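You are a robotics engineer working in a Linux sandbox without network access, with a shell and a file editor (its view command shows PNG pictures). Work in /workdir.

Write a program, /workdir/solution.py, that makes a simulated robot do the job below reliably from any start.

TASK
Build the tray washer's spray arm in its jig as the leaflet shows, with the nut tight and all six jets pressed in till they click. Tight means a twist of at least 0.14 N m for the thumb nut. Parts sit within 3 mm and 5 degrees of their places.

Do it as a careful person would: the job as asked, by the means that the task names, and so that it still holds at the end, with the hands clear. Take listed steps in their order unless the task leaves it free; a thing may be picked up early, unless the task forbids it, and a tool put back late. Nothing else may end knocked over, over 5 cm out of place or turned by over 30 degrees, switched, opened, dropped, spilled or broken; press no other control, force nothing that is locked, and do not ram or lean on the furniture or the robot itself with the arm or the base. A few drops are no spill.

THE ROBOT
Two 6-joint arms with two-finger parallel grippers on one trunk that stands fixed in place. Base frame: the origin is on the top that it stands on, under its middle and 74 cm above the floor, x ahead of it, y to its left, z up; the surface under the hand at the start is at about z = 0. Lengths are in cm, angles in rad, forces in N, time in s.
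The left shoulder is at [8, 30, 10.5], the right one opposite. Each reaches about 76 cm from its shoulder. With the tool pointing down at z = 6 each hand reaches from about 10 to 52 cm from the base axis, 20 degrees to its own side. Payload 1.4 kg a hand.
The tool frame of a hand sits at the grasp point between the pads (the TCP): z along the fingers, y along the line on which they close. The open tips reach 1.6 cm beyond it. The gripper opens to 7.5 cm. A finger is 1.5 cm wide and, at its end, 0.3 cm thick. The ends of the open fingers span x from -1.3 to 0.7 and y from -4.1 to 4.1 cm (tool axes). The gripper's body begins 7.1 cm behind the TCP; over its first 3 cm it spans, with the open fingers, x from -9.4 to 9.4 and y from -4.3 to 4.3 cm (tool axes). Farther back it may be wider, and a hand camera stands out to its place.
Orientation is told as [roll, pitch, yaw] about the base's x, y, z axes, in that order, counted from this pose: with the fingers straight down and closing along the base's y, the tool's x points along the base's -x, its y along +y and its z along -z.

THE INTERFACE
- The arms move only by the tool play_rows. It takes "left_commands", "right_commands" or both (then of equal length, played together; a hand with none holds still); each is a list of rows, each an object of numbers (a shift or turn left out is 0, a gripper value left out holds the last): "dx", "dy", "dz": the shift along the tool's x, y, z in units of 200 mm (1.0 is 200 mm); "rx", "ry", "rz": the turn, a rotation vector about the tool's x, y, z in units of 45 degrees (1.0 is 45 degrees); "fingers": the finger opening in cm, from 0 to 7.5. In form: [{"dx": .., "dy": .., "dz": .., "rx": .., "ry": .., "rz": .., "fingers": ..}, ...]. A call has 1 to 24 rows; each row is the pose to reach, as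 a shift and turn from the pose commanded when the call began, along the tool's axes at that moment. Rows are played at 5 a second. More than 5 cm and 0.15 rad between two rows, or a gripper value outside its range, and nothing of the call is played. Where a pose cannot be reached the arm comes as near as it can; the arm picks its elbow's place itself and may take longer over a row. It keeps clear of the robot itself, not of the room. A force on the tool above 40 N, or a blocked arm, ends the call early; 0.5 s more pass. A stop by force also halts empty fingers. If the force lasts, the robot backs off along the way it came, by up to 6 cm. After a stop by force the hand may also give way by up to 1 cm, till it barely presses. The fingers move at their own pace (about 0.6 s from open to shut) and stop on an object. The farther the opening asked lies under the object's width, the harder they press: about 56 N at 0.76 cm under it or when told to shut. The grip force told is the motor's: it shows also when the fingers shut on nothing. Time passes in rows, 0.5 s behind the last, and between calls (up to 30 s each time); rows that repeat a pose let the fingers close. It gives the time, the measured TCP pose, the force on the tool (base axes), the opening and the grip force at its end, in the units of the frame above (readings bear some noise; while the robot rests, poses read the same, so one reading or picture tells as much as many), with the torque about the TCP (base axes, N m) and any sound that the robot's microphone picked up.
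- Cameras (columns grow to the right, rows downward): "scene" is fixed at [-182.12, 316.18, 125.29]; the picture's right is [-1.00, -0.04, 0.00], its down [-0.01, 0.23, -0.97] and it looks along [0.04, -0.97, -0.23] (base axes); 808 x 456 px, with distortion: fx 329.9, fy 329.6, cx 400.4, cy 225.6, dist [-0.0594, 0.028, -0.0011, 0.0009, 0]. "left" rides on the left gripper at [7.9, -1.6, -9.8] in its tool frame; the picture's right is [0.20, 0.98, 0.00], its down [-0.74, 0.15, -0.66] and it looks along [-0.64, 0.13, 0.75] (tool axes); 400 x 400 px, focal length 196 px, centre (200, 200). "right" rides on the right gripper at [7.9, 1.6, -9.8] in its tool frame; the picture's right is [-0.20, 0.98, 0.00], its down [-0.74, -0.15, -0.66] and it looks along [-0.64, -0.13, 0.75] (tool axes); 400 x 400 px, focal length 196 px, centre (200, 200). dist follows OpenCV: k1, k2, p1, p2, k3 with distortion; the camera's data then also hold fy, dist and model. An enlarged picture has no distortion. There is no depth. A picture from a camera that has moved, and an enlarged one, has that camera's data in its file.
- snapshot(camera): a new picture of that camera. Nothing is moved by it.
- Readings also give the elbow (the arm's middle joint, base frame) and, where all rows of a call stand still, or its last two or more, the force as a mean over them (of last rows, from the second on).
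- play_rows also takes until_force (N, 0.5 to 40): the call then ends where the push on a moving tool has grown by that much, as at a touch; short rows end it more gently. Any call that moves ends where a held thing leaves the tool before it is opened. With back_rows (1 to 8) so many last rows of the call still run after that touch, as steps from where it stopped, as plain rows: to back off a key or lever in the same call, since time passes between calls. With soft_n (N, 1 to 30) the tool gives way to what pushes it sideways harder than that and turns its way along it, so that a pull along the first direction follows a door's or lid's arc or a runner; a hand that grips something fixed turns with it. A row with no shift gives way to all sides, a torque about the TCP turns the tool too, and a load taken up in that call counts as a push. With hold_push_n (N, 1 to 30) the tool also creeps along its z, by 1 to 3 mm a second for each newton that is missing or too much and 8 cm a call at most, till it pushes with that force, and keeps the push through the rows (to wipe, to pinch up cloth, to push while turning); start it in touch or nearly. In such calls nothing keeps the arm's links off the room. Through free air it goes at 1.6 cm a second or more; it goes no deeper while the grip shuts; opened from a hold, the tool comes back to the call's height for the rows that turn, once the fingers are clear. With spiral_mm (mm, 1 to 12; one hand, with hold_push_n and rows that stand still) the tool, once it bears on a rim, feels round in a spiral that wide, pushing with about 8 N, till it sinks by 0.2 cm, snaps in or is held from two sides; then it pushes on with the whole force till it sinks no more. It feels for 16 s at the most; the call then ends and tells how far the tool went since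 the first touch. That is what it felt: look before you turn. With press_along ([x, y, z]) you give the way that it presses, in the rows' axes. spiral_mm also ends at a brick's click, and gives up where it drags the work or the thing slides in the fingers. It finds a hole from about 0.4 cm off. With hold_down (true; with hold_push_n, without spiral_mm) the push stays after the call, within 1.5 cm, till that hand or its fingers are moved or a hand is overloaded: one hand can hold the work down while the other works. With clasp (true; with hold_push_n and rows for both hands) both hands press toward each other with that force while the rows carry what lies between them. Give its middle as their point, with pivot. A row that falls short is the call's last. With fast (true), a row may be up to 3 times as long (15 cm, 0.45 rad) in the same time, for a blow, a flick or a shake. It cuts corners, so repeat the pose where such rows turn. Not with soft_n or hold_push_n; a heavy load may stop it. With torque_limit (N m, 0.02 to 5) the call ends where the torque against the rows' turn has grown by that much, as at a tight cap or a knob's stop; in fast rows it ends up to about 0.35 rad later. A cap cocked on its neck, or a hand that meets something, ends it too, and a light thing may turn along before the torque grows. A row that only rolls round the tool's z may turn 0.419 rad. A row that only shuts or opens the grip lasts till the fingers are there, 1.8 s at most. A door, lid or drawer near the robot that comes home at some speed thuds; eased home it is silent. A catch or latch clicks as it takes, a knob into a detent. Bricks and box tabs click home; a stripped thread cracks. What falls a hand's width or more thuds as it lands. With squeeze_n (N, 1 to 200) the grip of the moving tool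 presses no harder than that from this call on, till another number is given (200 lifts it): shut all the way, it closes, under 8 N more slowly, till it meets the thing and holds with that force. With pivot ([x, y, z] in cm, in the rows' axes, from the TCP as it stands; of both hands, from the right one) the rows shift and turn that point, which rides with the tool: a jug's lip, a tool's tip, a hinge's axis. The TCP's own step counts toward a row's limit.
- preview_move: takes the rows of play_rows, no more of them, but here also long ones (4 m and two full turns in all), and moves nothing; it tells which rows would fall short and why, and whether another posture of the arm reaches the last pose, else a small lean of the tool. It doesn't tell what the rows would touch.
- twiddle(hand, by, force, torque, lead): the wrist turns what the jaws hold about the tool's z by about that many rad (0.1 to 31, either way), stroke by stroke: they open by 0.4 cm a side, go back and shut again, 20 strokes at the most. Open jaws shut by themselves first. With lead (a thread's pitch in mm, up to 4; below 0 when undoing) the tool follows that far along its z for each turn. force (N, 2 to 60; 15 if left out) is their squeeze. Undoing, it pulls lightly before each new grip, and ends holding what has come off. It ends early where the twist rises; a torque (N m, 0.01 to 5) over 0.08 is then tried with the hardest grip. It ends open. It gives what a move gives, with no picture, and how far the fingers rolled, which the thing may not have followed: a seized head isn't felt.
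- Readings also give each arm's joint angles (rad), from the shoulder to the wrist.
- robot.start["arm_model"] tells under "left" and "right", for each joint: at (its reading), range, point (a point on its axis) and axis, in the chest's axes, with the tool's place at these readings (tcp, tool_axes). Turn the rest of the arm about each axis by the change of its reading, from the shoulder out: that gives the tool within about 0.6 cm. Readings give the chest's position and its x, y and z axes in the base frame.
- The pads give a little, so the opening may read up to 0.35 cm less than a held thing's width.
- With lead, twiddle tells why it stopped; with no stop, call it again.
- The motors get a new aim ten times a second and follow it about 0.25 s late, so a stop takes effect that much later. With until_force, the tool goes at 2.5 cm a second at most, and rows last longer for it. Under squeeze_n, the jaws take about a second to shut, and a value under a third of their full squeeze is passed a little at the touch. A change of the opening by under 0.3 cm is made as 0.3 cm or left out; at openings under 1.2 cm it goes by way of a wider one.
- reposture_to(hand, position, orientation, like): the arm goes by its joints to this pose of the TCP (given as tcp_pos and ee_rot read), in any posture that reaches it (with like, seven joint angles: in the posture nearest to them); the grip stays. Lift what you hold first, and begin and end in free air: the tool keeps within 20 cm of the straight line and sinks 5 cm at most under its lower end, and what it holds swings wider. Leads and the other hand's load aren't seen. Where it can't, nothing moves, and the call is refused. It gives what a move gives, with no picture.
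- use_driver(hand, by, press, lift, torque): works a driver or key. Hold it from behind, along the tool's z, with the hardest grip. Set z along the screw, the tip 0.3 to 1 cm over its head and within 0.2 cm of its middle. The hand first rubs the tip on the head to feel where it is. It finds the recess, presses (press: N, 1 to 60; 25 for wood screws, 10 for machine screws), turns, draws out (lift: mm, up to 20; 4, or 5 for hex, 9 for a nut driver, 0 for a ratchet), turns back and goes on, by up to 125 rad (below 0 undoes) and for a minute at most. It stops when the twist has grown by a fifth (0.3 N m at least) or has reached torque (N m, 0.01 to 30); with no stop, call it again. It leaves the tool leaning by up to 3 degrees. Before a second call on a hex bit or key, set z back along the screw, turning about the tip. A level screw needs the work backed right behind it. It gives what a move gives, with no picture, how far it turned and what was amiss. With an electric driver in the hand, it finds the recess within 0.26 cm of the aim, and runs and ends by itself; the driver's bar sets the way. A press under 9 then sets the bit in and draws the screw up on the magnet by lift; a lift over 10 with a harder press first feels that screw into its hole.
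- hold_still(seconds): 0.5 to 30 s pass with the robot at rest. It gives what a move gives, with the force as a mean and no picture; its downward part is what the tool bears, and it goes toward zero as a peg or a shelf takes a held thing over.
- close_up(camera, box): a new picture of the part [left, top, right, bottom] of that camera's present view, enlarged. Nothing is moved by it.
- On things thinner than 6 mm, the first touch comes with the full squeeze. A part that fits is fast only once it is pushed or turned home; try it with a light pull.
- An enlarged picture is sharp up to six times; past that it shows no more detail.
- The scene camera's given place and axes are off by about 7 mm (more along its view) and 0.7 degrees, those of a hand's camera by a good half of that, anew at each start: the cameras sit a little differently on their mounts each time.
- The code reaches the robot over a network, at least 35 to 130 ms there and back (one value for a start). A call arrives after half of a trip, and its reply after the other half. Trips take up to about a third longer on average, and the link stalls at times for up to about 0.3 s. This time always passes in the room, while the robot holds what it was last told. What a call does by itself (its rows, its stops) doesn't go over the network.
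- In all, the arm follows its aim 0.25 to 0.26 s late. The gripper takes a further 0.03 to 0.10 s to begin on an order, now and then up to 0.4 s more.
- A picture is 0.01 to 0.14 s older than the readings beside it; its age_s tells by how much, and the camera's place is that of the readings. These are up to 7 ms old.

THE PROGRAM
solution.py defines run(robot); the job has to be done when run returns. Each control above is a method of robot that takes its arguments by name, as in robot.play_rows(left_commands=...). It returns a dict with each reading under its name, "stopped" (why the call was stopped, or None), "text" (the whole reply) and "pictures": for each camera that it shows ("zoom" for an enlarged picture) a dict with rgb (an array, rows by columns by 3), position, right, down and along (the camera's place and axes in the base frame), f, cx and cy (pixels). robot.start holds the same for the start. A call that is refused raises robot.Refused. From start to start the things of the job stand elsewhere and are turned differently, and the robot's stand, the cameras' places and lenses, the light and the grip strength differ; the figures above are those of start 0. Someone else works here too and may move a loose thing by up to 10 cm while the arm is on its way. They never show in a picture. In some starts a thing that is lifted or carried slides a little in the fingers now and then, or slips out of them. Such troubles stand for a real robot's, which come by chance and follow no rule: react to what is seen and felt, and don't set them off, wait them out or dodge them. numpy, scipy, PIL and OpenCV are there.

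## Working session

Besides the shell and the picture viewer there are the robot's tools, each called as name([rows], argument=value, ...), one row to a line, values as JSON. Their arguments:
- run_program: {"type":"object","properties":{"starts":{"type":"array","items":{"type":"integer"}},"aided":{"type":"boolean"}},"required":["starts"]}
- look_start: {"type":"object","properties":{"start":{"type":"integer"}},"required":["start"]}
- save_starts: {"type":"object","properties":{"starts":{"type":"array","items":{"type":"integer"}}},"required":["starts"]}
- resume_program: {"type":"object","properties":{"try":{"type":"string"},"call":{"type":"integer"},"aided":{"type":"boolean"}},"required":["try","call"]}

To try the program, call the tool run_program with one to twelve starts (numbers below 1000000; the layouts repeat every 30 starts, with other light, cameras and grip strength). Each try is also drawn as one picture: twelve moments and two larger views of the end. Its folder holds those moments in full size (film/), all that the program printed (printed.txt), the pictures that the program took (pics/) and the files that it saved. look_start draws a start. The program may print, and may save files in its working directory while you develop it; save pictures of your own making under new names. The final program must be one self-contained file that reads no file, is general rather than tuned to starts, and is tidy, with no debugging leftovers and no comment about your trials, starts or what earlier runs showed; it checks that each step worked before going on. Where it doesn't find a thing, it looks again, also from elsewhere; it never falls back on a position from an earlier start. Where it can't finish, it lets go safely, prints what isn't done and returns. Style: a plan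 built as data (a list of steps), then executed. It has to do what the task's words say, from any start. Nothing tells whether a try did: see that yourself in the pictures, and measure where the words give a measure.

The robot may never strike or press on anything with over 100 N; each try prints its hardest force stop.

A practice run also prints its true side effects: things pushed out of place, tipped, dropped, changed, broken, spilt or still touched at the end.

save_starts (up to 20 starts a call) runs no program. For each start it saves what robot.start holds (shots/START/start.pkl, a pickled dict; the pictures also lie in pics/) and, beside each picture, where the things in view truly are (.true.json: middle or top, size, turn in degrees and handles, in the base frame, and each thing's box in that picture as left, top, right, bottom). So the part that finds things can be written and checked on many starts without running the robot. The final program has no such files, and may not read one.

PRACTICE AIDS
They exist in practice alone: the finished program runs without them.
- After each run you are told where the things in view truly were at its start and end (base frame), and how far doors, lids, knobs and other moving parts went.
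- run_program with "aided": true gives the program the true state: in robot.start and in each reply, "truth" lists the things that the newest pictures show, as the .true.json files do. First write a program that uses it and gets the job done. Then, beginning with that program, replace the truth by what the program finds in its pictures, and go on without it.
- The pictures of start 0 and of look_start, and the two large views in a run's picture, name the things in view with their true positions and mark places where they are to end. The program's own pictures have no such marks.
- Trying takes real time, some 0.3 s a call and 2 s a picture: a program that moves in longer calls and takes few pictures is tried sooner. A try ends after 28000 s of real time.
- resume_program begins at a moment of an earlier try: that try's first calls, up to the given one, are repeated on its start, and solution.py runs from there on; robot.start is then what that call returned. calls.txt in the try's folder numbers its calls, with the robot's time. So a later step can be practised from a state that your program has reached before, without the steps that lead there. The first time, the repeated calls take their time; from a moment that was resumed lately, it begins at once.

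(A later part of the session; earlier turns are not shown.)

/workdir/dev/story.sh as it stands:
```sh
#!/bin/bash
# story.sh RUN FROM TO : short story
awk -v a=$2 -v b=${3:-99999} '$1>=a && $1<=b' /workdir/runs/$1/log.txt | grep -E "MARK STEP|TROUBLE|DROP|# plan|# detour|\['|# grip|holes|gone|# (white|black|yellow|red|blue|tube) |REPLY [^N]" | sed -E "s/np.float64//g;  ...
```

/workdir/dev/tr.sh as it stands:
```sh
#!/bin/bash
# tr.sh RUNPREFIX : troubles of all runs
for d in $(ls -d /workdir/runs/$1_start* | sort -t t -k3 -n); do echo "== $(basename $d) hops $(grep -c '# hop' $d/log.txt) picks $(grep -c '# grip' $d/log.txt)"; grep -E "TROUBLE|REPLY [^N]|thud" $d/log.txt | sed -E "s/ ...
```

run_program(starts=[20,21,22,23,24,25,26,27,28,29,70,73], aided=false)

```text
start 20: the program ran to its end; ended at 1449 s after 1136 calls; force stops 1, the hardest at 40 N; side effects: none; picture: runs/039_start20/film.png
truly, at the start (base frame, cm): bearing ring middle [44.2, -15.4, 0.6], turned 0.0 degrees; spray tube middle [18.2, 26.4, 1.3], turned 95.0 degrees; end stopper middle [51.6, 47.4, 1.0], turned -123.0 degrees; blue jet middle [38.9, 47.2, 1.0], turned 166.0 degrees; red jet middle [38.9, 26.9, 1.1], turned 127.0 degrees; leaflet middle [58.0, 16.1, 13.3], turned -86.0 degrees; jet holder middle [27.5, 50.0, 1.2], turned -90.0 degrees
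truly, at the end (base frame, cm): brass axle middle [32.5, 19.0, 4.6], turned 90.0 degrees; bearing ring middle [32.5, 18.9, 3.2], turned -4.0 degrees; spray tube middle [32.5, 18.9, 5.1], turned -90.0 degrees; end stopper middle [32.6, 36.1, 5.1], turned 90.0 degrees; thumb nut middle [32.5, 19.0, 7.3], turned -61.0 degrees; blue jet middle [32.5, 29.4, 6.9], turned 141.0 degrees; blue jet middle [32.5, 13.4, 6.9], turned -159.0 degrees; blue jet middle [32.5, 24.4, 6.9], turned -142.0 degrees; red jet middle [32.6, 35.1, 6.4], turned 118.0 degrees; jet holder middle [27.5, 50.0, 1.2], turned -90.0 degrees
The spray arm is built.

start 21: the program ran to its end; ended at 1377 s after 1059 calls; force stops 0; side effects: none; picture: runs/039_start21/film.png
truly, at the start (base frame, cm): bearing ring middle [42.2, -32.7, 0.6], turned -94.0 degrees; spray tube middle [21.4, -24.4, 1.3], turned -84.0 degrees; blue jet middle [34.5, 12.0, 1.0], turned 129.0 degrees; blue jet middle [34.6, -27.3, 2.2], turned -77.0 degrees; red jet middle [51.9, 16.8, 1.1], turned -98.0 degrees; leaflet middle [59.4, -18.1, 13.3], turned -82.0 degrees; jet holder middle [27.5, 10.0, 1.2], turned -90.0 degrees
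truly, at the end (base frame, cm): spray tube middle [32.5, -20.9, 5.1], turned 90.0 degrees; end stopper middle [32.5, -3.7, 5.1], turned 90.0 degrees; end stopper middle [32.5, -38.1, 5.1], turned -90.0 degrees; red jet middle [32.5, -37.1, 6.5], turned -133.0 degrees; jet holder middle [27.5, 10.0, 1.2], turned -90.0 degrees
The spray arm is built.

start 22: the program ran to its end; ended at 1394 s after 1138 calls; force stops 1, the hardest at 41 N; side effects: none; picture: runs/039_start22/film.png
truly, at the start (base frame, cm): bearing ring middle [38.3, -10.6, 0.6], turned 83.0 degrees; spray tube middle [16.1, 1.9, 1.3], turned -91.0 degrees; end stopper middle [35.2, 15.8, 1.0], turned -141.0 degrees; red jet middle [39.7, 25.8, 1.1], turned 49.0 degrees; red jet middle [38.3, 32.0, 1.1], turned -111.0 degrees; jet holder middle [22.5, 35.0, 1.2], turned -90.0 degrees; leaflet middle [55.4, 8.7, 13.3], turned -89.0 degrees
truly, at the end (base frame, cm): brass axle middle [27.5, 4.0, 4.6], turned 90.0 degrees; bearing ring middle [27.5, 4.0, 3.2], turned 116.0 degrees; spray tube middle [27.5, 3.9, 5.1], turned -90.0 degrees; end stopper middle [27.6, -13.3, 5.1], turned -90.0 degrees; thumb nut middle [27.5, 4.0, 7.3], turned 165.0 degrees; blue jet middle [27.6, -6.6, 6.9], turned -104.0 degrees; blue jet middle [27.5, -1.6, 7.0], turned 29.0 degrees; red jet middle [27.6, -12.3, 6.5], turned -177.0 degrees; jet holder middle [22.5, 35.0, 1.2], turned -90.0 degrees
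The spray arm is built.

start 23: the program ran to its end; ended at 1164 s after 918 calls; force stops 0; side effects: none; picture: runs/039_start23/film.png
truly, at the start (base frame, cm): bearing ring middle [54.1, -53.9, 0.6], turned -145.0 degrees; spray tube middle [17.2, -19.6, 1.3], turned -85.0 degrees; end stopper middle [29.6, 27.0, 1.0], turned 88.0 degrees; end stopper middle [41.5, -49.4, 1.0], turned 68.0 degrees; thumb nut middle [44.0, -31.0, 0.8], turned 132.0 degrees; blue jet middle [44.7, -14.9, 1.0], turned -107.0 degrees; blue jet middle [32.9, -14.7, 2.2], turned 177.0 degrees; blue jet middle [45.9, -10.9, 1.0], turned 3.0 degrees; leaflet middle [58.8, -18.8, 13.3], turned -91.0 degrees; jet holder middle [27.5, 10.0, 1.2], turned -90.0 degrees
truly, at the end (base frame, cm): spray tube middle [32.5, -21.1, 5.1], turned 90.0 degrees; end stopper middle [32.4, -3.9, 5.1], turned 90.0 degrees; end stopper middle [32.6, -38.3, 5.1], turned -90.0 degrees; blue jet middle [32.4, -10.6, 6.9], turned 143.0 degrees; blue jet middle [32.5, -31.6, 6.9], turned -127.0 degrees; red jet middle [32.6, -37.3, 6.5], turned -111.0 degrees; red jet middle [32.4, -4.9, 6.5], turned 66.0 degrees; jet holder middle [27.5, 10.0, 1.2], turned -90.0 degrees
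The spray arm is built.

start 24: the program ran to its end; ended at 3171 s after 2680 calls; force stops 1, the hardest at 41 N; side effects: none; picture: runs/039_start24/film.png
truly, at the start (base frame, cm): brass axle middle [35.7, -13.4, 3.4], turned 150.0 degrees; spray tube middle [10.6, -13.9, 1.3], turned 160.0 degrees; end stopper middle [35.7, -35.0, 1.0], turned 128.0 degrees; red jet middle [34.2, 16.7, 1.1], turned -174.0 degrees; red jet middle [36.9, 23.7, 1.1], turned -115.0 degrees; jet holder middle [22.5, 35.0, 1.2], turned -90.0 degrees; leaflet middle [53.5, -4.0, 13.3], turned -93.0 degrees
truly, at the end (base frame, cm): spray tube middle [27.5, 20.5, 5.0], turned 90.0 degrees; end stopper middle [27.6, 3.3, 6.3], turned -90.0 degrees; blue jet middle [20.3, -12.1, 1.0], turned -66.0 degrees; blue jet middle [26.5, -1.9, 2.6], turned -175.0 degrees; jet holder middle [22.5, 35.0, 1.2], turned -90.0 degrees
Stopped, as the blue jet is not where it seemed to be. Not done: press a blue jet in; press a blue jet in; press a blue jet in; press a red jet in; press a red jet in; take the hands clear

start 25: the program ran to its end; ended at 1456 s after 1149 calls; force stops 0; side effects: none; picture: runs/039_start25/film.png
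truly, at the start (base frame, cm): brass axle middle [39.0, -41.1, 3.4], turned -92.0 degrees; bearing ring middle [34.1, -33.7, 0.6], turned -46.0 degrees; spray tube middle [23.1, -14.8, 1.3], turned -95.0 degrees; blue jet middle [43.5, 12.1, 1.0], turned 20.0 degrees; red jet middle [42.6, 23.3, 1.1], turned -111.0 degrees; jet holder middle [27.5, 20.0, 1.2], turned -90.0 degrees; leaflet middle [59.1, -15.4, 13.3], turned -96.0 degrees
truly, at the end (base frame, cm): spray tube middle [32.5, -11.0, 5.1], turned -90.0 degrees; end stopper middle [32.5, -28.2, 5.1], turned -90.0 degrees; red jet middle [32.5, -27.2, 6.4], turned -125.0 degrees; jet holder middle [27.5, 20.0, 1.2], turned -90.0 degrees
A blue jet is in its hole, but it may not be all the way home.
The spray arm is built.

start 26: the program ran to its end; ended at 2178 s after 1965 calls; force stops 0; side effects: none; picture: runs/039_start26/film.png
truly, at the start (base frame, cm): brass axle middle [48.0, -28.1, 3.4], turned -37.0 degrees; bearing ring middle [41.0, -16.4, 0.6], turned -19.0 degrees; spray tube middle [21.6, -6.8, 1.3], turned -92.0 degrees; end stopper middle [40.3, 20.0, 1.0], turned 169.0 degrees; end stopper middle [37.3, -23.0, 1.0], turned 14.0 degrees; thumb nut middle [39.9, -37.2, 0.8], turned 151.0 degrees; blue jet middle [40.2, 8.0, 1.0], turned 20.0 degrees; blue jet middle [27.1, 0.5, 1.0], turned 57.0 degrees; blue jet middle [39.6, 12.6, 1.0], turned -62.0 degrees; blue jet middle [15.0, 12.0, 1.0], turned -44.0 degrees; red jet middle [15.0, 27.6, 1.1], turned -170.0 degrees; jet holder middle [27.5, 30.0, 1.2], turned -90.0 degrees; leaflet middle [57.3, 0.9, 13.3], turned -90.0 degrees
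truly, at the end (base frame, cm): brass axle middle [17.4, 5.2, 3.4], turned 120.0 degrees; bearing ring middle [41.0, -16.4, 0.6], turned -19.0 degrees; spray tube middle [21.6, -6.8, 1.3], turned -92.0 degrees; end stopper middle [40.3, 20.0, 1.0], turned 169.0 degrees; end stopper middle [37.3, -23.0, 1.0], turned 14.0 degrees; thumb nut middle [39.9, -37.2, 0.8], turned 151.0 degrees; blue jet middle [40.2, 8.0, 1.0], turned 20.0 degrees; blue jet middle [33.0, -0.1, 2.1], turned 90.0 degrees; blue jet middle [39.6, 12.6, 1.0], turned -62.0 degrees; blue jet middle [15.0, 12.0, 1.0], turned -44.0 degrees; red jet middle [18.4, 37.2, 1.1], turned 71.0 degrees; red jet middle [15.0, 27.6, 1.1], turned -170.0 degrees; jet holder middle [27.5, 30.0, 1.2], turned -90.0 degrees
Stopped, as the stopper is not where it seemed to be. Not done: set the axle into the jig's pocket; put the bearing ring over the axle; lay the spray tube over the axle; put the thumb nut on; tighten the thumb nut; push an end stopper in; push an end stopper in; press a blue jet in; press a blue jet in; press a blue jet in; press a blue jet in; press a red jet in; press a red jet in; take the hands clear

start 27: the program ran to its end; ended at 1247 s after 919 calls; force stops 0; side effects: none; picture: runs/039_start27/film.png
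truly, at the start (base frame, cm): brass axle middle [7.5, 9.3, 3.4], turned 146.0 degrees; bearing ring middle [24.8, -24.3, 0.6], turned -10.0 degrees; spray tube middle [22.0, 9.0, 1.3], turned -90.0 degrees; end stopper middle [40.1, 45.2, 1.0], turned -163.0 degrees; end stopper middle [43.4, -3.1, 1.0], turned -112.0 degrees; thumb nut middle [15.7, -27.6, 0.8], turned 13.0 degrees; blue jet middle [41.8, 39.7, 1.0], turned 117.0 degrees; blue jet middle [17.3, 2.6, 1.0], turned -54.0 degrees; blue jet middle [26.0, 16.7, 1.0], turned -120.0 degrees; blue jet middle [27.7, 24.3, 0.9], turned 109.0 degrees; red jet middle [21.2, 54.6, 1.1], turned 79.0 degrees; red jet middle [39.8, 29.0, 1.1], turned -140.0 degrees; jet holder middle [27.5, 40.0, 1.2], turned -90.0 degrees; leaflet middle [59.2, 14.3, 13.3], turned -83.0 degrees
truly, at the end (base frame, cm): brass axle middle [32.5, 9.0, 4.6], turned 180.0 degrees; bearing ring middle [32.5, 9.0, 3.2], turned 74.0 degrees; spray tube middle [32.5, 9.0, 5.1], turned -90.0 degrees; end stopper middle [32.4, 26.2, 5.1], turned 90.0 degrees; end stopper middle [32.5, -8.2, 5.1], turned -90.0 degrees; thumb nut middle [32.5, 9.0, 7.3], turned -163.0 degrees; blue jet middle [32.4, 19.5, 6.9], turned -142.0 degrees; blue jet middle [32.5, 3.5, 6.9], turned 158.0 degrees; blue jet middle [32.4, 14.5, 6.9], turned 172.0 degrees; blue jet middle [32.5, -1.5, 6.9], turned -151.0 degrees; red jet middle [32.4, 25.2, 6.4], turned -119.0 degrees; red jet middle [32.5, -7.2, 6.4], turned 115.0 degrees; jet holder middle [27.5, 40.0, 1.2], turned -90.0 degrees
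The spray arm is built.

start 28: the program ran to its end; ended at 1429 s after 1075 calls; force stops 0; side effects: none; picture: runs/039_start28/film.png
truly, at the start (base frame, cm): brass axle middle [18.2, -24.5, 3.4], turned -145.0 degrees; bearing ring middle [40.3, -34.4, 0.6], turned -50.0 degrees; spray tube middle [38.8, -11.8, 1.3], turned 86.0 degrees; end stopper middle [44.5, 30.2, 1.0], turned -66.0 degrees; end stopper middle [26.0, -30.6, 1.0], turned -124.0 degrees; thumb nut middle [54.4, -45.6, 0.8], turned 67.0 degrees; blue jet middle [34.3, 10.6, 1.0], turned -53.0 degrees; blue jet middle [15.4, 3.2, 1.0], turned 176.0 degrees; blue jet middle [30.4, 33.3, 1.0], turned -121.0 degrees; blue jet middle [16.6, 14.5, 1.0], turned -107.0 degrees; red jet middle [5.4, 11.2, 1.1], turned -3.0 degrees; red jet middle [37.6, 30.4, 1.1], turned -84.0 degrees; jet holder middle [27.5, 20.0, 1.2], turned -90.0 degrees; leaflet middle [54.1, -8.6, 13.3], turned -94.0 degrees
truly, at the end (base frame, cm): brass axle middle [32.5, -11.0, 4.6], turned 0.0 degrees; bearing ring middle [32.5, -11.1, 3.2], turned -169.0 degrees; spray tube middle [32.6, -11.0, 5.1], turned 90.0 degrees; end stopper middle [32.5, 6.2, 5.1], turned 90.0 degrees; end stopper middle [32.6, -28.2, 5.1], turned -90.0 degrees; thumb nut middle [32.5, -11.0, 7.3], turned 139.0 degrees; blue jet middle [32.6, -5.5, 6.9], turned -164.0 degrees; blue jet middle [32.5, -0.5, 6.9], turned 159.0 degrees; blue jet middle [32.6, -16.5, 6.9], turned -172.0 degrees; blue jet middle [32.6, -21.5, 6.9], turned 134.0 degrees; red jet middle [32.6, -27.2, 6.4], turned -135.0 degrees; red jet middle [32.5, 5.2, 6.5], turned 75.0 degrees; jet holder middle [27.5, 20.0, 1.2], turned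 -90.0 degrees
The spray arm is built.

start 29: the program ran to its end; ended at 1426 s after 1081 calls; force stops 0; side effects: none; picture: runs/039_start29/film.png
truly, at the start (base frame, cm): brass axle middle [36.8, -40.5, 3.4], turned -108.0 degrees; bearing ring middle [19.4, -59.8, 0.6], turned 6.0 degrees; spray tube middle [24.5, -19.3, 1.3], turned -96.0 degrees; end stopper middle [52.3, 6.6, 1.0], turned -151.0 degrees; thumb nut middle [7.0, -53.0, 0.8], turned 160.0 degrees; blue jet middle [16.9, -14.2, 1.0], turned -141.0 degrees; blue jet middle [35.9, -9.0, 2.2], turned 167.0 degrees; blue jet middle [36.3, -4.6, 1.0], turned 64.0 degrees; blue jet middle [19.8, 13.4, 1.0], turned 18.0 degrees; red jet middle [14.4, -6.8, 1.1], turned 50.0 degrees; red jet middle [13.3, 17.9, 1.1], turned -119.0 degrees; leaflet middle [58.6, -20.3, 13.3], turned -103.0 degrees; jet holder middle [27.5, 10.0, 1.2], turned -90.0 degrees
truly, at the end (base frame, cm): brass axle middle [32.5, -21.1, 4.6], turned -90.0 degrees; bearing ring middle [32.5, -21.1, 3.2], turned 23.0 degrees; spray tube middle [32.5, -21.0, 5.1], turned 90.0 degrees; end stopper middle [32.4, -3.8, 5.1], turned 90.0 degrees; end stopper middle [32.6, -38.2, 5.1], turned -90.0 degrees; thumb nut middle [32.5, -21.1, 7.3], turned 59.0 degrees; blue jet middle [32.5, -26.5, 6.9], turned 114.0 degrees; blue jet middle [32.5, -15.5, 6.9], turned 125.0 degrees; blue jet middle [32.4, -10.5, 6.9], turned -168.0 degrees; blue jet middle [32.5, -31.5, 7.0], turned -79.0 degrees; red jet middle [32.6, -37.2, 6.5], turned -119.0 degrees; red jet middle [32.4, -4.8, 6.5], turned 60.0 degrees; jet holder middle [27.5, 10.0, 1.2], turned -90.0 degrees
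The spray arm is built.

start 70: the program ran to its end; ended at 1430 s after 1082 calls; force stops 0; side effects: none; picture: runs/039_start70/film.png
truly, at the start (base frame, cm): brass axle middle [41.0, -43.3, 3.4], turned 73.0 degrees; spray tube middle [18.2, -11.6, 1.3], turned -90.0 degrees; thumb nut middle [36.8, -21.4, 0.8], turned -9.0 degrees; blue jet middle [36.7, 20.3, 1.0], turned 135.0 degrees; jet holder middle [22.5, 20.0, 1.2], turned -90.0 degrees; leaflet middle [53.2, -10.6, 13.3], turned -87.0 degrees
truly, at the end (base frame, cm): brass axle middle [27.5, -11.0, 4.6], turned 90.0 degrees; bearing ring middle [27.5, -11.0, 3.2], turned 102.0 degrees; spray tube middle [27.5, -10.9, 5.1], turned -90.0 degrees; end stopper middle [27.5, 6.3, 5.1], turned 90.0 degrees; end stopper middle [27.5, -28.2, 5.1], turned -90.0 degrees; thumb nut middle [27.5, -11.0, 7.3], turned -74.0 degrees; blue jet middle [27.5, -0.4, 6.9], turned 96.0 degrees; blue jet middle [27.5, -5.4, 6.9], turned -174.0 degrees; red jet middle [27.5, -27.1, 6.4], turned 0.0 degrees; red jet middle [27.5, 5.3, 6.4], turned 59.0 degrees; jet holder middle [22.5, 20.0, 1.2], turned -90.0 degrees
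The spray arm is built.

start 73: the program ran to its end; ended at 1519 s after 1216 calls; force stops 0; side effects: none; picture: runs/039_start73/film.png
truly, at the start (base frame, cm): brass axle middle [34.1, -35.5, 3.4], turned -12.0 degrees; bearing ring middle [26.1, -39.8, 0.6], turned -85.0 degrees; spray tube middle [18.6, -8.2, 1.3], turned -93.0 degrees; end stopper middle [34.4, -53.2, 1.0], turned -6.0 degrees; thumb nut middle [45.0, -41.7, 0.8], turned 24.0 degrees; blue jet middle [39.0, 14.7, 1.0], turned -110.0 degrees; blue jet middle [46.1, 18.3, 1.0], turned 40.0 degrees; red jet middle [45.6, 27.1, 1.1], turned -110.0 degrees; jet holder middle [27.5, 20.0, 1.2], turned -90.0 degrees; leaflet middle [59.0, -11.3, 13.3], turned -91.0 degrees
truly, at the end (base frame, cm): brass axle middle [32.5, -11.1, 4.6], turned 0.0 degrees; bearing ring middle [32.5, -11.1, 3.2], turned 171.0 degrees; spray tube middle [32.5, -11.1, 5.1], turned -90.0 degrees; end stopper middle [32.5, 6.1, 5.1], turned 90.0 degrees; thumb nut middle [32.5, -11.1, 7.3], turned -99.0 degrees; blue jet middle [32.5, -0.6, 6.9], turned -102.0 degrees; blue jet middle [32.5, -5.6, 6.9], turned -171.0 degrees; red jet middle [32.5, 5.1, 6.5], turned 53.0 degrees; jet holder middle [27.5, 20.0, 1.2], turned -90.0 degrees
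The spray arm is built.
```

```bash
cd /workdir && dev/tr.sh 039 | cut -c1-200 | head -60; echo == 26; dev/story.sh 039_start26 0 | head -70
```

```text
== 039_start20 hops 0 picks 18
154 put the bearing ring over the axle 'the ring is not where it seemed to be'
687 REPLY stopped in row 2 (left hand): the force on the tool passed its limit at 40 N (the readings are from after the stop); the
== 039_start21 hops 0 picks 18
== 039_start22 hops 3 picks 20
560 REPLY stopped in row 2 (left hand): the force on the tool passed its limit at 41 N (the readings are from after the stop); the
== 039_start23 hops 0 picks 16
== 039_start24 hops 52 picks 16
183 lay the spray tube over the axle 'the hand does not get to the tube'
198 lay the spray tube over the axle 'a pose is out of reach'
841 press a blue jet in 'the blue jet does not go in' x5
2310 REPLY stopped in row 2 (left hand): the force on the tool passed its limit at 41 N (the readings are from after the stop); th
2311 press a blue jet in 'the blue jet is stuck before its seat'
2392 REPLY stopped in row 2 (left hand): the arm was blocked; the commanded pose is now the measured one [] x3
2482 REPLY stopped in row 2 (left hand): the arm was blocked (hand on something outside); the commanded pose is now the measured o
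2483 press a blue jet in 'the blue jet is stuck before its seat'
2519 REPLY stopped in row 2 (left hand): the arm was blocked (hand on something outside); the commanded pose is now the measured o
2573 press a blue jet in 'the blue jet does not sit as it should' x3
2678 press a blue jet in 'the blue jet is not where it seemed to be'
== 039_start25 hops 0 picks 20
== 039_start26 hops 141 picks 6
74 REPLY stopped in row 3 (left hand): the held thing left the tool; the commanded pose is now the measured one []
74 clear the jig 'the arm was stopped on its way'
160 set the axle into the jig's pocket 'the axle does not go in' x10
1963 set the axle into the jig's pocket 'the stopper is not where it seemed to be'
== 039_start27 hops 0 picks 16
783 REPLY stopped in row 1 (left hand): the held thing left the tool; the commanded pose is now the measured one []
== 039_start28 hops 3 picks 17
== 039_start29 hops 4 picks 18
== 039_start70 hops 0 picks 19
110 set the axle into the jig's pocket 'the stopper is not where it seemed to be'
481 REPLY stopped in row 2 (right hand): the arm was blocked; the commanded pose is now the measured one []
983 REPLY stopped in row 7 (right hand): the held thing left the tool; the commanded pose is now the measured one ['heard: thud']
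983 press a red jet in 'the arm was stopped on its way'
== 039_start73 hops 1 picks 19
647 press a blue jet in 'the blue jet does not lie as expected'
881 press a blue jet in 'the blue jet is not where it seemed to be'
== 26
0 MARK STEP 0 find the jig and the parts
56 tube [0.92 0.59 0.33]
56 ['stopper3 0.59 195', 'stopper0 0.53 195', 'stopper2 0.44 14', 'stopper1 0.44 14']
56 yellow [35.2 -23.2 1. ] 1.0 stopper 0.59
56 ['stopper0 0.88 344', 'stopper3 0.66 344', 'stopper1 0.40 344', 'stopper2 0.37 165']
56 yellow [38.4 20.8 1. ] 1.0 stopper 0.88
56 ['axle0 0.67 59', 'axle0 0.56 14', 'stopper0 0.36 344', 'stopper4 0.29 330']
56 yellow [46.8 -27.2 1. ] 1.0 axle 0.67
56 ['ring0 0.82 0', 'ring1 0.49 59', 'ring1 0.44 239', 'ring1 0.35 14']
56 white [40.8 -16. 1. ] 0.51 ring 0.82
56 ['nut0 0.74 0', 'nut1 0.52 135', 'nut2 0.49 0', 'nut1 0.45 330']
56 black [40. -36.8 1. ] 0.8 nut 0.74
56 ['blue jet0 0.87 315', 'blue jet0 0.56 135', 'blue jet2 0.44 330', 'blue jet0 0.37 90']
56 blue [15.2 11.6 1. ] 1.0 blue jet 0.87
56 ['blue jet0 0.86 59', 'blue jet2 0.55 14', 'blue jet0 0.52 195', 'blue jet0 0.47 239']
56 blue [27.2 1.2 1. ] 1.0 blue jet 0.86
56 ['blue jet0 0.78 14', 'blue jet0 0.68 195', 'blue jet2 0.47 330', 'blue jet2 0.47 285']
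56 blue [39.6 8. 1. ] 1.0 blue jet 0.78
56 ['blue jet0 0.77 300', 'blue jet0 0.64 119', 'blue jet1 0.38 0', 'blue jet0 0.38 75']
56 blue [39.2 12.8 1. ] 0.99 blue jet 0.77
56 ['red jet0 0.89 255', 'red jet2 0.46 255', 'red jet1 0.33 0', 'red jet0 0.30 75']
56 red [18. 36.4 1. ] 1.0 red jet 0.89
56 ['red jet0 0.56 0', 'red jet2 0.48 90', 'red jet0 0.41 45', 'red jet0 0.39 255']
56 red [16. 28. 1.] 0.99 red jet 0.56
56 MARK STEP 1 clear the jig
59 ['blue jet0 0.91 59', 'blue jet2 0.48 45', 'blue jet2 0.28 255', 'blue jet0 0.23 195']
59 plan blue jet 0 [26.91 0.61 0.96] home 0.08 direct inf
59 detour 3.32 ('left', ([13.2, 4. ]), (1.10), (2.76))
72 grip blue jet 2.08 2.76 [-0.22 0. -0.13 -0. -0.01 -0.01]
74 REPLY stopped in row 3 (left hand): the held thing left the tool; the commanded pose is now the measured on
74 T 'the arm was stopped on its way')
74 MARK STEP 2 set the axle into the jig's pocket
78 ['axle0 0.75 45', 'stopper4 0.36 45', 'axle0 0.34 0', 'stopper4 0.33 224']
81 ['axle0 0.84 45', 'axle0 0.40 0', 'stopper4 0.28 224', 'stopper4 0.26 119']
81 plan axle 0 [47.93 -27.93 3.4 ] home 0.01 direct 0.06
93 grip axle 1.52 1.60 [0.01 -0.02 -0.07 0. -0. -0. ]
100 ['blue jet2 0.00 75']
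100 blue [31.6 -2. 1. ] 0.3 blue jet 0.00
160 T 'the axle does not go in')
165 ['blue jet2 0.00 75']
165 blue [32. -2. 1.] 0.35 blue jet 0.00
165 ['blue jet2 0.00 90']
165 blue [30.8 -2. 1. ] 0.32 blue jet 0.00
350 T 'the axle does not go in')
351 detour 2.22 ('right', ([13.2, -1.6]), 0.06, 1.64)
365 ['blue jet0 0.77 195', 'blue jet0 0.61 14', 'blue jet0 0.44 239', 'blue jet2 0.40 344']
365 blue [32.4 -0.8 1. ] 0.99 blue jet 0.77
366 ['axle0 0.76 0', 'axle0 0.68 75', 'stopper0 0.22 75', 'axle1 0.21 75']
371 ['axle0 0.80 0', 'axle0 0.72 75', 'stopper0 0.37 180', 'stopper3 0.31 180']
371 plan axle 0 [13.33 -1.96 3.4 ] home 0.01 direct 0.01
382 grip axle 1.52 1.60 [-0.02 -0.03 -0.08 0. -0. 0. ]
561 T 'the axle does not go in')
744 T 'the axle does not go in')
745 detour 2.22 ('left', ([13.2, -1.6]), 0.0, 1.64)
761 ['axle0 0.74 29', 'axle0 0.29 75', 'stopper0 0.19 210', 'stopper0 0.17 270']
767 ['axle0 0.82 29', 'axle0 0.36 75', 'axle1 0.34 29', 'stopper0 0.33 29']
767 plan axle 0 [13.08 -1.74 3.4 ] home 0.01 direct 0.01
777 grip axle 1.52 1.60 [0.01 0.03 -0.05 -0. 0. -0. ]
964 T 'the axle does not go in')
1140 T 'the axle does not go in')
1141 detour 2.21 ('right', ([13.2, -1.6]), 0.0, 1.64)
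1157 ['axle0 0.78 29', 'axle0 0.33 75', 'axle1 0.23 300', 'stopper1 0.21 285']
1162 ['axle0 0.78 29', 'axle0 0.38 75', 'stopper1 0.24 0', 'stopper2 0.23 0']
1162 plan axle 0 [13.09 -1.77 3.39] home 0.01 direct 0.01
1176 grip axle 1.52 1.60 [0.08 0.05 0.01 0. 0. -0. ]
1347 T 'the axle does not go in')
1522 T 'the axle does not go in')
1523 detour 2.21 ('right', ([13.2, -1.6]), 0.0, 1.64)
1539 ['axle0 0.75 29', 'axle0 0.33 75', 'stopper4 0.28 90', 'stopper4 0.27 195']
1544 ['axle0 0.76 29', 'axle0 0.43 75', 'stopper0 0.29 195', 'stopper1 0.26 0']
```

```bash
cd /workdir && dev/story.sh 039_start26 1900 | tail -12; echo == 24; dev/story.sh 039_start24 560 | head -50; grep -E "^(7[0-9][0-9]) " runs/039_start24/log.txt | cut -c1-130 | head -60
```

```text
1939 T 'the axle does not go in')
1940 detour 2.21 ('right', ([13.2, -1.6]), 0.0, 1.64)
1958 ['axle0 0.75 29', 'stopper4 0.34 90', 'axle0 0.34 75', 'stopper4 0.27 195']
1963 ['stopper4 0.00 105']
1963 T 'the stopper is not where it seemed to be')
== 24
576 REPLY None ['heard: snap']
581 MARK STEP 10 press a blue jet in
584 ['blue jet0 0.91 29', 'blue jet2 0.50 14', 'blue jet2 0.27 224', 'blue jet0 0.22 210']
584 plan blue jet 0 [19.81 16.32 0.96] home 0.74 direct inf
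584 detour 3.34 ('left', ([16. , 9.6]), (0.45), (1.91))
598 grip blue jet 1.78 1.91 [0. -0.02 -0. -0. -0. -0. ]
619 plan blue jet 0 [15.77 9.73 0.96] home 0.74 direct 0.76
631 grip blue jet 1.75 1.91 [-0.03 -0.04 -0.04 -0. -0. 0. ]
841 T 'the blue jet does not go in')
1328 T 'the blue jet does not go in')
1333 detour 2.91 ('right', ([16. , 9.6]), 0.07, 1.87)
1352 ['blue jet0 0.94 270', 'blue jet2 0.60 285', 'blue jet2 0.32 75', 'blue jet0 0.26 224']
1356 ['blue jet0 0.96 270', 'blue jet0 0.47 90', 'blue jet2 0.36 285', 'blue jet0 0.35 45']
1356 plan blue jet 0 [20.03 20.94 0.96] home 0.74 direct 1.49
1368 grip blue jet 1.78 1.91 [-0.04 -0.02 -0.13 -0. 0. -0. ]
1573 T 'the blue jet does not go in')
1583 gone red jet [34.06 16.73 1.1 ]
1583 ['red jet0 0.66 0', 'red jet0 0.34 195', 'red jet1 0.34 0', 'red jet2 0.31 0']
1583 red [33.2 15.2 1. ] 1.0 red jet 0.66
2028 T 'the blue jet does not go in')
2030 detour 2.97 ('right', ([16. , 1.2]), 0.07, 1.9)
2050 ['blue jet0 0.92 255', 'blue jet2 0.41 285', 'blue jet0 0.30 90', 'blue jet2 0.24 59']
2054 ['blue jet0 0.94 255', 'blue jet0 0.57 75', 'blue jet0 0.49 119', 'blue jet2 0.33 270']
2054 plan blue jet 0 [10.03 17.24 0.96] home 0.74 direct inf
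2054 detour 3.62 ('left', ([35.6, 34.8]), (0.56), (2.29))
2066 grip blue jet 2.17 2.29 [0.02 0.02 -0.09 -0. 0. 0.01]
2092 ['blue jet0 0.97 119', 'blue jet0 0.49 300', 'blue jet2 0.36 119', 'blue jet1 0.30 0']
2096 ['blue jet0 0.93 119', 'blue jet2 0.53 119', 'blue jet0 0.36 300', 'blue jet2 0.32 300']
2096 plan blue jet 0 [36.6 35.32 0.96] home 0.74 direct 0.74
2105 grip blue jet 1.75 1.91 [0.02 -0.02 0.01 -0. -0. -0. ]
2112 gone red jet [32.86 15.24 1.1 ]
2112 ['red jet0 0.81 0', 'red jet2 0.39 0', 'red jet1 0.37 0', 'red jet0 0.31 180']
2112 red [33.6 16.4 1. ] 0.99 red jet 0.81
2255 T 'the blue jet does not go in')
2310 REPLY stopped in row 2 (left hand): the force on the tool passed its limit at 41 N (the readings are from
2311 T 'the blue jet is stuck before its seat')
2313 detour 2.90 ('left', ([16. , -7.2]), 0.07, 1.87)
2330 ['blue jet0 0.93 59', 'blue jet2 0.60 45', 'blue jet2 0.33 255', 'blue jet0 0.27 239']
2336 ['blue jet0 0.92 59', 'blue jet2 0.35 90', 'blue jet0 0.33 239', 'blue jet2 0.26 239']
2336 plan blue jet 0 [16.49 -6.34 0.95] home 0.74 direct 0.74
2351 grip blue jet 1.75 1.91 [0.03 0.01 -0.05 0. 0. -0. ]
2392 REPLY stopped in row 2 (left hand): the arm was blocked; the commanded pose is now the measured one []
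2417 REPLY stopped in row 2 (left hand): the arm was blocked; the commanded pose is now the measured one []
2441 REPLY stopped in row 2 (left hand): the arm was blocked; the commanded pose is now the measured one []
2482 REPLY stopped in row 2 (left hand): the arm was blocked (hand on something outside); the commanded pose i
2483 T 'the blue jet is stuck before its seat')
2519 REPLY stopped in row 2 (left hand): the arm was blocked (hand on something outside); the commanded pose i
2550 REPLY stopped in row 2 (left hand): the arm was blocked (hand on something outside); the commanded pose i
2560 grip blue jet 1.75 1.87 [0.08 0.06 -0.06 -0.01 0. -0.01]
2573 T 'the blue jet does not sit as it should')
700 #  push 18 left 1.00 [-0.12 -0.03 -0.13  0.    0.   -0.  ] [ 1.1 -0.8 14.6] 
701 #  push 20 left 1.00 [-0.12 -0.03 -0.13  0.    0.   -0.  ] [ 1.3 -0.1 14.9] 
702 #  push 22 left 1.00 [-0.12 -0.03 -0.13  0.    0.   -0.  ] [ 0.3 -1.1 14.8] 
703 #  push 24 left 1.00 [-0.12 -0.03 -0.13  0.    0.   -0.  ] [ 0.5 -0.9 14.3] 
706 # eased 13.88 [ 0.4 -2.8  0.5]
709 # hop [-0.22 -0.02 -0.  ]
713 #  touch left 1.52 lag 0.14 [ 0.02 -0.12  0.02  0.    0.    0.01] [0.  3.7 2.2]
714 #  touch left 1.45 lag 0.36 [ 0.08 -0.05  0.08  0.    0.01  0.  ] [ 1.1 -1.9  1.3]
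715 #  touch left 1.47 lag 0.68 [ 0.08 -0.08  0.09  0.01  0.01  0.01] [0.  3.7 3.5]
716 #  touch left 1.43 lag 0.94 [ 0.07 -0.08  0.07  0.01  0.01  0.01] [-0.6  2.7  2.4]
717 #  touch left 1.42 lag 1.24 [ 0.02 -0.08  0.02  0.    0.    0.  ] [0.4 2.8 4.2]
718 #  touch left 1.36 lag 1.47 [ 0.04 -0.06  0.05  0.    0.01  0.  ] [-0.3  2.1  3.9]
719 #  touch left 1.32 lag 1.73 [ 0.05 -0.03  0.05  0.    0.01  0.  ] [ 0.9 -2.6  3. ]
720 #  push 5 left 1.25 [ 0.03 -0.09  0.03  0.    0.    0.  ] [ 0.2 -1.5  6. ] 
721 #  push 7 left 1.17 [ 0.02 -0.08  0.02  0.    0.    0.01] [-0.5 -3.3  7.7] 
722 #  push 9 left 1.13 [ 0.01 -0.11  0.01  0.    0.    0.01] [-0.8  4.7 10.9] 
723 #  push 11 left 1.00 [ 0.01 -0.08  0.02  0.    0.    0.01] [ 0.3 -5.8 12.1] 
724 #  push 13 left 0.96 [ 0.   -0.11  0.    0.   -0.    0.01] [-1.   1.4 14.2] 
725 #  push 15 left 0.96 [ 0.   -0.11  0.    0.01  0.    0.01] [-0.7  2.1 16.1] 
726 #  push 17 left 0.96 [ 0.   -0.11  0.    0.01  0.    0.01] [ 0.4  2.4 14.6] 
727 #  push 19 left 0.96 [ 0.   -0.12  0.    0.01  0.    0.01] [-1.   2.6 16.4] 
728 #  push 21 left 0.95 [ 0.   -0.12  0.    0.01  0.    0.01] [-0.6  2.7 15.2] 
729 #  push 23 left 0.95 [ 0.   -0.13  0.    0.01  0.    0.01] [-0.7  1.5 15.1] 
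732 # eased 13.38 [-1.4  2.5  0.8]
735 # hop [-0.12  0.18 -0.  ]
739 #  touch left 1.50 lag 0.00 [ 0.04 -0.11  0.04  0.01  0.    0.  ] [ 1.3 -0.5  0.4]
740 #  touch left 1.50 lag 0.30 [ 0.01 -0.1   0.01  0.01  0.    0.  ] [0.4 2.3 1.6]
741 #  touch left 1.47 lag 0.57 [ 0.01 -0.07  0.01  0.    0.    0.01] [-0.3 -2.6  0.7]
742 #  touch left 1.45 lag 0.85 [ 0.03 -0.08  0.03  0.    0.01  0.01] [ 0.  -4.6  2.9]
743 #  touch left 1.44 lag 1.14 [ 0.01 -0.08  0.01  0.    0.01  0.  ] [-0.6  0.   2.7]
744 #  touch left 1.38 lag 1.39 [ 0.04 -0.06  0.04  0.01  0.01  0.  ] [ 0.9 -4.4  3.9]
745 #  touch left 1.40 lag 1.70 [ 0.02 -0.05  0.03  0.    0.01 -0.  ] [ 0.7 -0.4  3. ]
746 #  touch left 1.35 lag 1.95 [ 0.   -0.07  0.01  0.01  0.01 -0.  ] [-0.6  0.6  3.9]
747 #  push 5 left 1.26 [-0.01 -0.13 -0.01  0.01  0.01  0.  ] [0.1 2.4 5.8] 
748 #  push 7 left 1.18 [-0.04 -0.15 -0.04  0.    0.   -0.  ] [ 0.6 -3.1  6.5] 
749 #  push 9 left 1.14 [-0.04 -0.15 -0.04  0.    0.    0.  ] [-0.2  2.4 10.6] 
750 #  push 11 left 1.06 [-0.06 -0.18 -0.07  0.01 -0.    0.  ] [-0.2  3.4 12. ] 
751 #  push 13 left 1.01 [-0.06 -0.17 -0.07  0.01 -0.    0.  ] [-0.5  3.  14. ] 
752 #  push 15 left 1.01 [-0.06 -0.17 -0.07  0.01 -0.    0.  ] [-0.8  2.6 14.7] 
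753 #  push 17 left 1.01 [-0.06 -0.17 -0.07  0.01 -0.    0.  ] [-0.8  2.5 14. ] 
754 #  push 19 left 1.01 [-0.06 -0.17 -0.07  0.01 -0.    0.  ] [-0.3  3.  13.7] 
755 #  push 21 left 1.01 [-0.06 -0.18 -0.07  0.01 -0.    0.  ] [ 0.3  2.8 14.3] 
756 #  push 23 left 1.01 [-0.06 -0.18 -0.07  0.01 -0.    0.  ] [-0.2  2.9 14.5] 
759 # eased 16.14 [ 2.7 -5.3 -1.2]
762 # hop [0.1 0.2 0. ]
766 #  touch left 1.55 lag 0.22 [ 0.05 -0.08  0.05  0.    0.    0.01] [-0.4  8.   1.3]
767 #  touch left 1.50 lag 0.47 [ 0.05 -0.07  0.06  0.    0.    0.01] [0.9 3.  2.2]
768 #  touch left 1.47 lag 0.74 [ 0.07 -0.07  0.08  0.01  0.01  0.  ] [0.3 3.5 1.9]
769 #  touch left 1.47 lag 1.04 [ 0.02 -0.03  0.02  0.    0.    0.  ] [ 0.3 -0.1  0.6]
770 #  touch left 1.44 lag 1.31 [-0.   -0.06 -0.    0.01  0.01  0.  ] [-0.4  2.8  3.9]
771 #  touch left 1.43 lag 1.60 [-0.01 -0.02 -0.01  0.    0.01  0.  ] [-0.3 -2.   2. ]
772 #  touch left 1.43 lag 1.90 [ 0.02 -0.05  0.02  0.    0.01  0.  ] [-1.   4.6  4.5]
773 #  push 5 left 1.29 [-0.02 -0.06 -0.02  0.01  0.    0.01] [-1.1 -1.4  2.9] 
774 #  push 7 left 1.19 [-0.03 -0.08 -0.03  0.01  0.    0.01] [-0.2  3.4  8.2] 
775 #  push 9 left 1.13 [-0.04 -0.07 -0.04  0.   -0.    0.01] [-0.6 -0.6  9.5] 
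776 #  push 11 left 1.07 [-0.05 -0.1  -0.06  0.01 -0.    0.  ] [-0.1  3.  12.3] 
777 #  push 13 left 1.02 [-0.06 -0.11 -0.07  0.01 -0.01  0.  ] [-1.   3.6 13.3] 
778 #  push 15 left 1.03 [-0.05 -0.11 -0.05  0.01 -0.    0.  ] [-0.1  2.5 14.7] 
779 #  push 17 left 1.01 [-0.05 -0.08 -0.06  0.01 -0.    0.01] [-0.6 -1.2 11.9] 
780 #  push 19 left 1.01 [-0.05 -0.09 -0.06  0.01 -0.    0.01] [ 0.2 -0.6 12.1] 
```

```bash
cd /workdir && grep -E "^(6[3-9][0-9]) " runs/039_start24/log.txt | cut -c1-130 | head -60; for n in 697 698 699 700 703 704 705 706; do grep -E "^$n " runs/039_start24/replies.txt | sed -E 's/right_tcp_pos.*//' | cut -c1-600; done
```

```text
630    fit blue jet q 0.96 ev 939/969 strain 0.4 [ 0.03 -0.05 -0.03 -0.03  0.   -0.1 ]
630 # at grasp [-0.02  0.07 -0.04  0.    0.    0.  ]
631 # grip blue jet 1.75 1.91 [-0.03 -0.04 -0.04 -0.   -0.    0.  ]
634    fit blue jet q 0.96 ev 720/754 strain 0.4 [-0.02  0.02  0.05 -0.06 -0.14  0.18]
634 # route 5.00 73 3 [3.54 0.15]
639    fit blue jet q 0.98 ev 744/753 strain 0.8 [-0.03 -0.02  0.06 -0.08  0.38  0.34]
640    fit tube q 0.81 ev 425/529 strain 0.7 [ 0.07 -0.1   0.09 -0.17  0.04 -0.04]
640    fit holder q 0.87 ev 247/294 strain 2.4 [ 0.15  0.03 -0.06 -0.18  0.02  0.05]
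641    fit jig q 0.95 ev 516/589 strain 13.2 [-0.11  0.05 -0.03 -0.07  0.89  0.36]
641    fit tube q 0.84 ev 477/615 strain 1.2 [-0.   -0.06  0.    0.14 -0.05 -0.01]
641    fit tube q 0.83 ev 475/645 strain 0.1 [-0.04 -0.07  0.08  0.04  0.03 -0.05]
641    fit blue jet q 0.00 ev 0/30 strain 0.0 [-0.   -0.01  0.   -0.01  0.01 -0.  ]
641    fit blue jet q 0.98 ev 577/584 strain 0.8 [-0.02 -0.02  0.06 -0.16  0.2   0.24]
644    fit jig q 0.97 ev 564/564 strain 3.2 [0.08 0.07 0.18 0.14 0.21 0.19]
644    fit tube q 0.96 ev 387/405 strain 0.4 [-0.    0.   -0.   -0.06  0.09 -0.15]
644    fit blue jet q 0.90 ev 356/321 strain 3.0 [-0.02 -0.    0.13 -0.09 -0.09  0.02]
644    fit blue jet q 0.99 ev 329/340 strain 1.6 [ 0.03  0.01 -0.09 -0.13 -0.55  0.07]
644 # miss 0.18
647    fit jig q 0.97 ev 546/565 strain 1.0 [ 0.01  0.02 -0.   -0.08  0.23  0.08]
647    fit tube q 0.97 ev 401/408 strain 0.7 [-0.02 -0.   -0.02 -0.09  0.07 -0.2 ]
647    fit blue jet q 0.92 ev 362/312 strain 2.8 [-0.02  0.01  0.11 -0.08 -0.05  0.01]
647    fit blue jet q 0.95 ev 312/333 strain 0.9 [ 0.02  0.01 -0.07 -0.04 -0.3   0.04]
647 # miss 0.12
650    fit jig q 1.00 ev 567/581 strain 0.6 [ 0.01 -0.    0.06 -0.12  0.02  0.05]
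650    fit tube q 1.00 ev 161/161 strain 0.5 [-0.02  0.   -0.01  0.06 -0.01 -0.16]
650    fit blue jet q 0.98 ev 731/743 strain 0.1 [-0.    0.    0.    0.03  0.08  0.21]
650 # miss 0.09
653    fit jig q 0.93 ev 535/576 strain 12.2 [ 0.07  0.04  0.01 -0.03  0.6   0.61]
653    fit tube q 1.00 ev 198/198 strain 0.5 [-0.02  0.   -0.01  0.07 -0.   -0.16]
653    fit blue jet q 0.97 ev 736/743 strain 0.1 [-0.01 -0.    0.02 -0.08  0.1   0.06]
653 # miss 0.10
656    fit jig q 0.93 ev 544/590 strain 8.9 [ 0.06 -0.01  0.01 -0.02  0.57  0.46]
656    fit tube q 1.00 ev 162/162 strain 1.3 [-0.04  0.   -0.02  0.11 -0.01 -0.26]
656    fit blue jet q 0.97 ev 745/753 strain 0.1 [-0.    0.    0.01  0.11 -0.04  0.02]
656 # miss 0.11
659    fit jig q 0.93 ev 546/580 strain 1.8 [-0.01 -0.05  0.08 -0.22 -0.14 -0.09]
659    fit tube q 1.00 ev 182/182 strain 0.5 [-0.03  0.   -0.02  0.07 -0.01 -0.15]
659    fit blue jet q 0.98 ev 742/754 strain 0.2 [-0.   -0.01  0.01 -0.19 -0.01  0.07]
659 # miss 0.05
659 MARK aimed clock 910 real 1165 cpu 85
660 #  touch left 1.03 lag 0.21 [-0.   -0.04 -0.    0.    0.    0.  ] [-0.5  3.3  0.9]
661 #  touch left 0.98 lag 0.47 [ 0.03 -0.    0.03  0.01  0.01  0.  ] [0.6 3.9 1.6]
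662 #  touch left 0.96 lag 0.75 [ 0.03 -0.02  0.03  0.01  0.01  0.  ] [-0.9  1.3  1.9]
663 #  touch left 0.94 lag 1.02 [ 0.02 -0.01  0.02  0.    0.01  0.  ] [-0.7 -0.5  0.5]
664 #  touch left 0.92 lag 1.31 [-0.01 -0.01 -0.01  0.    0.    0.  ] [ 0.1 -1.8  1.4]
665 #  touch left 0.90 lag 1.58 [-0.01 -0.01 -0.01  0.    0.    0.  ] [-1.1 -0.6  4.3]
666 #  touch left 0.90 lag 1.88 [0.04 0.01 0.04 0.   0.01 0.  ] [ 0.  -2.8  3.2]
667 #  push 5 left 0.68 [-0.02  0.   -0.02  0.   -0.    0.  ] [-0.9  3.   5.4] 
668 #  push 7 left 0.56 [-0.04  0.04 -0.04  0.   -0.01 -0.  ] [-1.1  1.6  6.4] 
669 #  push 9 left 0.41 [-0.06  0.05 -0.06  0.   -0.01 -0.  ] [-0.9  1.6  9. ] 
670 #  push 11 left 0.33 [-0.08  0.05 -0.09  0.01 -0.01  0.  ] [-0.9  4.  11.6] 
671 #  push 13 left 0.16 [-0.09  0.02 -0.1   0.01 -0.01  0.  ] [-0.8  3.8 13.2] 
672 #  push 15 left 0.09 [-0.11  0.01 -0.12  0.01 -0.02  0.01] [-0.5  1.6 15.5] 
673 #  push 17 left 0.10 [-0.1   0.04 -0.11  0.01 -0.01  0.  ] [ 0.2 -0.5 14.2] 
674 #  push 19 left 0.10 [-0.1   0.04 -0.11  0.01 -0.01  0.  ] [-0.1  0.  15.8] 
675 #  push 21 left 0.10 [-0.1   0.04 -0.11  0.01 -0.01  0.  ] [-1.6 -0.7 13.9] 
676 #  push 23 left 0.10 [-0.1   0.04 -0.11  0.01 -0.01  0.  ] [ 0.1 -1.3 15. ] 
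679 # eased 6.80 [-1.2  3.6 -2.3]
682 # hop [-0.1 -0.2 -0. ]
686 #  touch left 1.56 lag 0.00 [ 0.05  0.1   0.05 -0.01 -0.   -0.01] [0.7 3.9 2. ]
697 play_rows {'right_commands': 2} clock: 950.2 | left_tcp_pos: [19.27, 45.1, 14.89] | left_ee_rot: [-0.002, 0.0, 0.848] | left_force: [1.0, 0.3, -1.2] | left_ft_torque: [0.03, -0.04, 0.06] | left_finger_gap: 2.69 | left_finger_force: 0.0 | left_joint angles: [-0.852, -0.099, 0.0, 1.826, 1.417, 1.569, -0.003] | left_elbow: [5.6, 29.49, 36.8] | 
698 play_rows {'right_commands': 2} clock: 951.1 | left_tcp_pos: [19.27, 45.1, 14.89] | left_ee_rot: [-0.002, 0.0, 0.848] | left_force: [0.0, -1.6, 0.0] | left_ft_torque: [0.02, 0.02, -0.03] | left_finger_gap: 2.69 | left_finger_force: 0.1 | left_joint angles: [-0.852, -0.099, 0.0, 1.826, 1.417, 1.569, -0.003] | left_elbow: [5.6, 29.49, 36.8] | 
699 play_rows {'right_commands': 2} clock: 951.9 | left_tcp_pos: [19.27, 45.1, 14.89] | left_ee_rot: [-0.002, 0.0, 0.848] | left_force: [0.0, -1.1, -0.1] | left_ft_torque: [0.01, 0.01, 0.07] | left_finger_gap: 2.69 | left_finger_force: 0.1 | left_joint angles: [-0.852, -0.099, 0.0, 1.826, 1.417, 1.569, -0.003] | left_elbow: [5.6, 29.49, 36.8] | 
700 play_rows {'right_commands': 2} clock: 952.6 | left_tcp_pos: [19.27, 45.1, 14.89] | left_ee_rot: [-0.002, 0.0, 0.848] | left_force: [0.0, -1.0, 0.1] | left_ft_torque: [0.01, 0.01, 0.03] | left_finger_gap: 2.69 | left_finger_force: 0.1 | left_joint angles: [-0.852, -0.099, 0.0, 1.826, 1.417, 1.569, -0.003] | left_elbow: [5.6, 29.49, 36.8] | 
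703 play_rows {'right_commands': 2} clock: 954.9 | left_tcp_pos: [19.27, 45.1, 14.89] | left_ee_rot: [-0.002, 0.0, 0.848] | left_force: [0.0, -0.6, 0.2] | left_ft_torque: [0.02, 0.02, 0.03] | left_finger_gap: 2.69 | left_finger_force: 0.1 | left_joint angles: [-0.852, -0.099, 0.0, 1.826, 1.417, 1.569, -0.003] | left_elbow: [5.6, 29.49, 36.8] | 
704 play_rows {'right_commands': 9} clock: 957.3 | left_tcp_pos: [19.27, 45.1, 14.89] | left_ee_rot: [-0.002, 0.002, 0.848] | left_force: [-0.6, -0.7, -0.6] | left_ft_torque: [0.01, -0.01, 0.01] | left_finger_gap: 2.69 | left_finger_force: 0.0 | left_joint angles: [-0.852, -0.099, 0.0, 1.826, 1.417, 1.569, -0.003] | left_elbow: [5.6, 29.49, 36.8] | 
705 play_rows {'right_commands': 4} clock: 958.7 | left_tcp_pos: [19.27, 45.1, 14.89] | left_ee_rot: [-0.002, 0.002, 0.848] | left_force: [-0.8, -0.1, -0.6] | left_ft_torque: [0.04, 0.0, 0.02] | left_finger_gap: 2.69 | left_finger_force: 0.1 | left_joint angles: [-0.852, -0.099, 0.0, 1.826, 1.417, 1.569, -0.003] | left_elbow: [5.6, 29.49, 36.8] | 
706 play_rows {'right_commands': 4} clock: 960.1 | left_tcp_pos: [19.27, 45.1, 14.89] | left_ee_rot: [-0.002, 0.002, 0.848] | left_force: [0.0, -1.0, -0.1] | left_ft_torque: [0.03, 0.02, -0.01] | left_finger_gap: 2.69 | left_finger_force: 0.2 | left_joint angles: [-0.852, -0.099, 0.0, 1.826, 1.417, 1.569, -0.003] | left_elbow: [5.6, 29.49, 36.8] | 
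```

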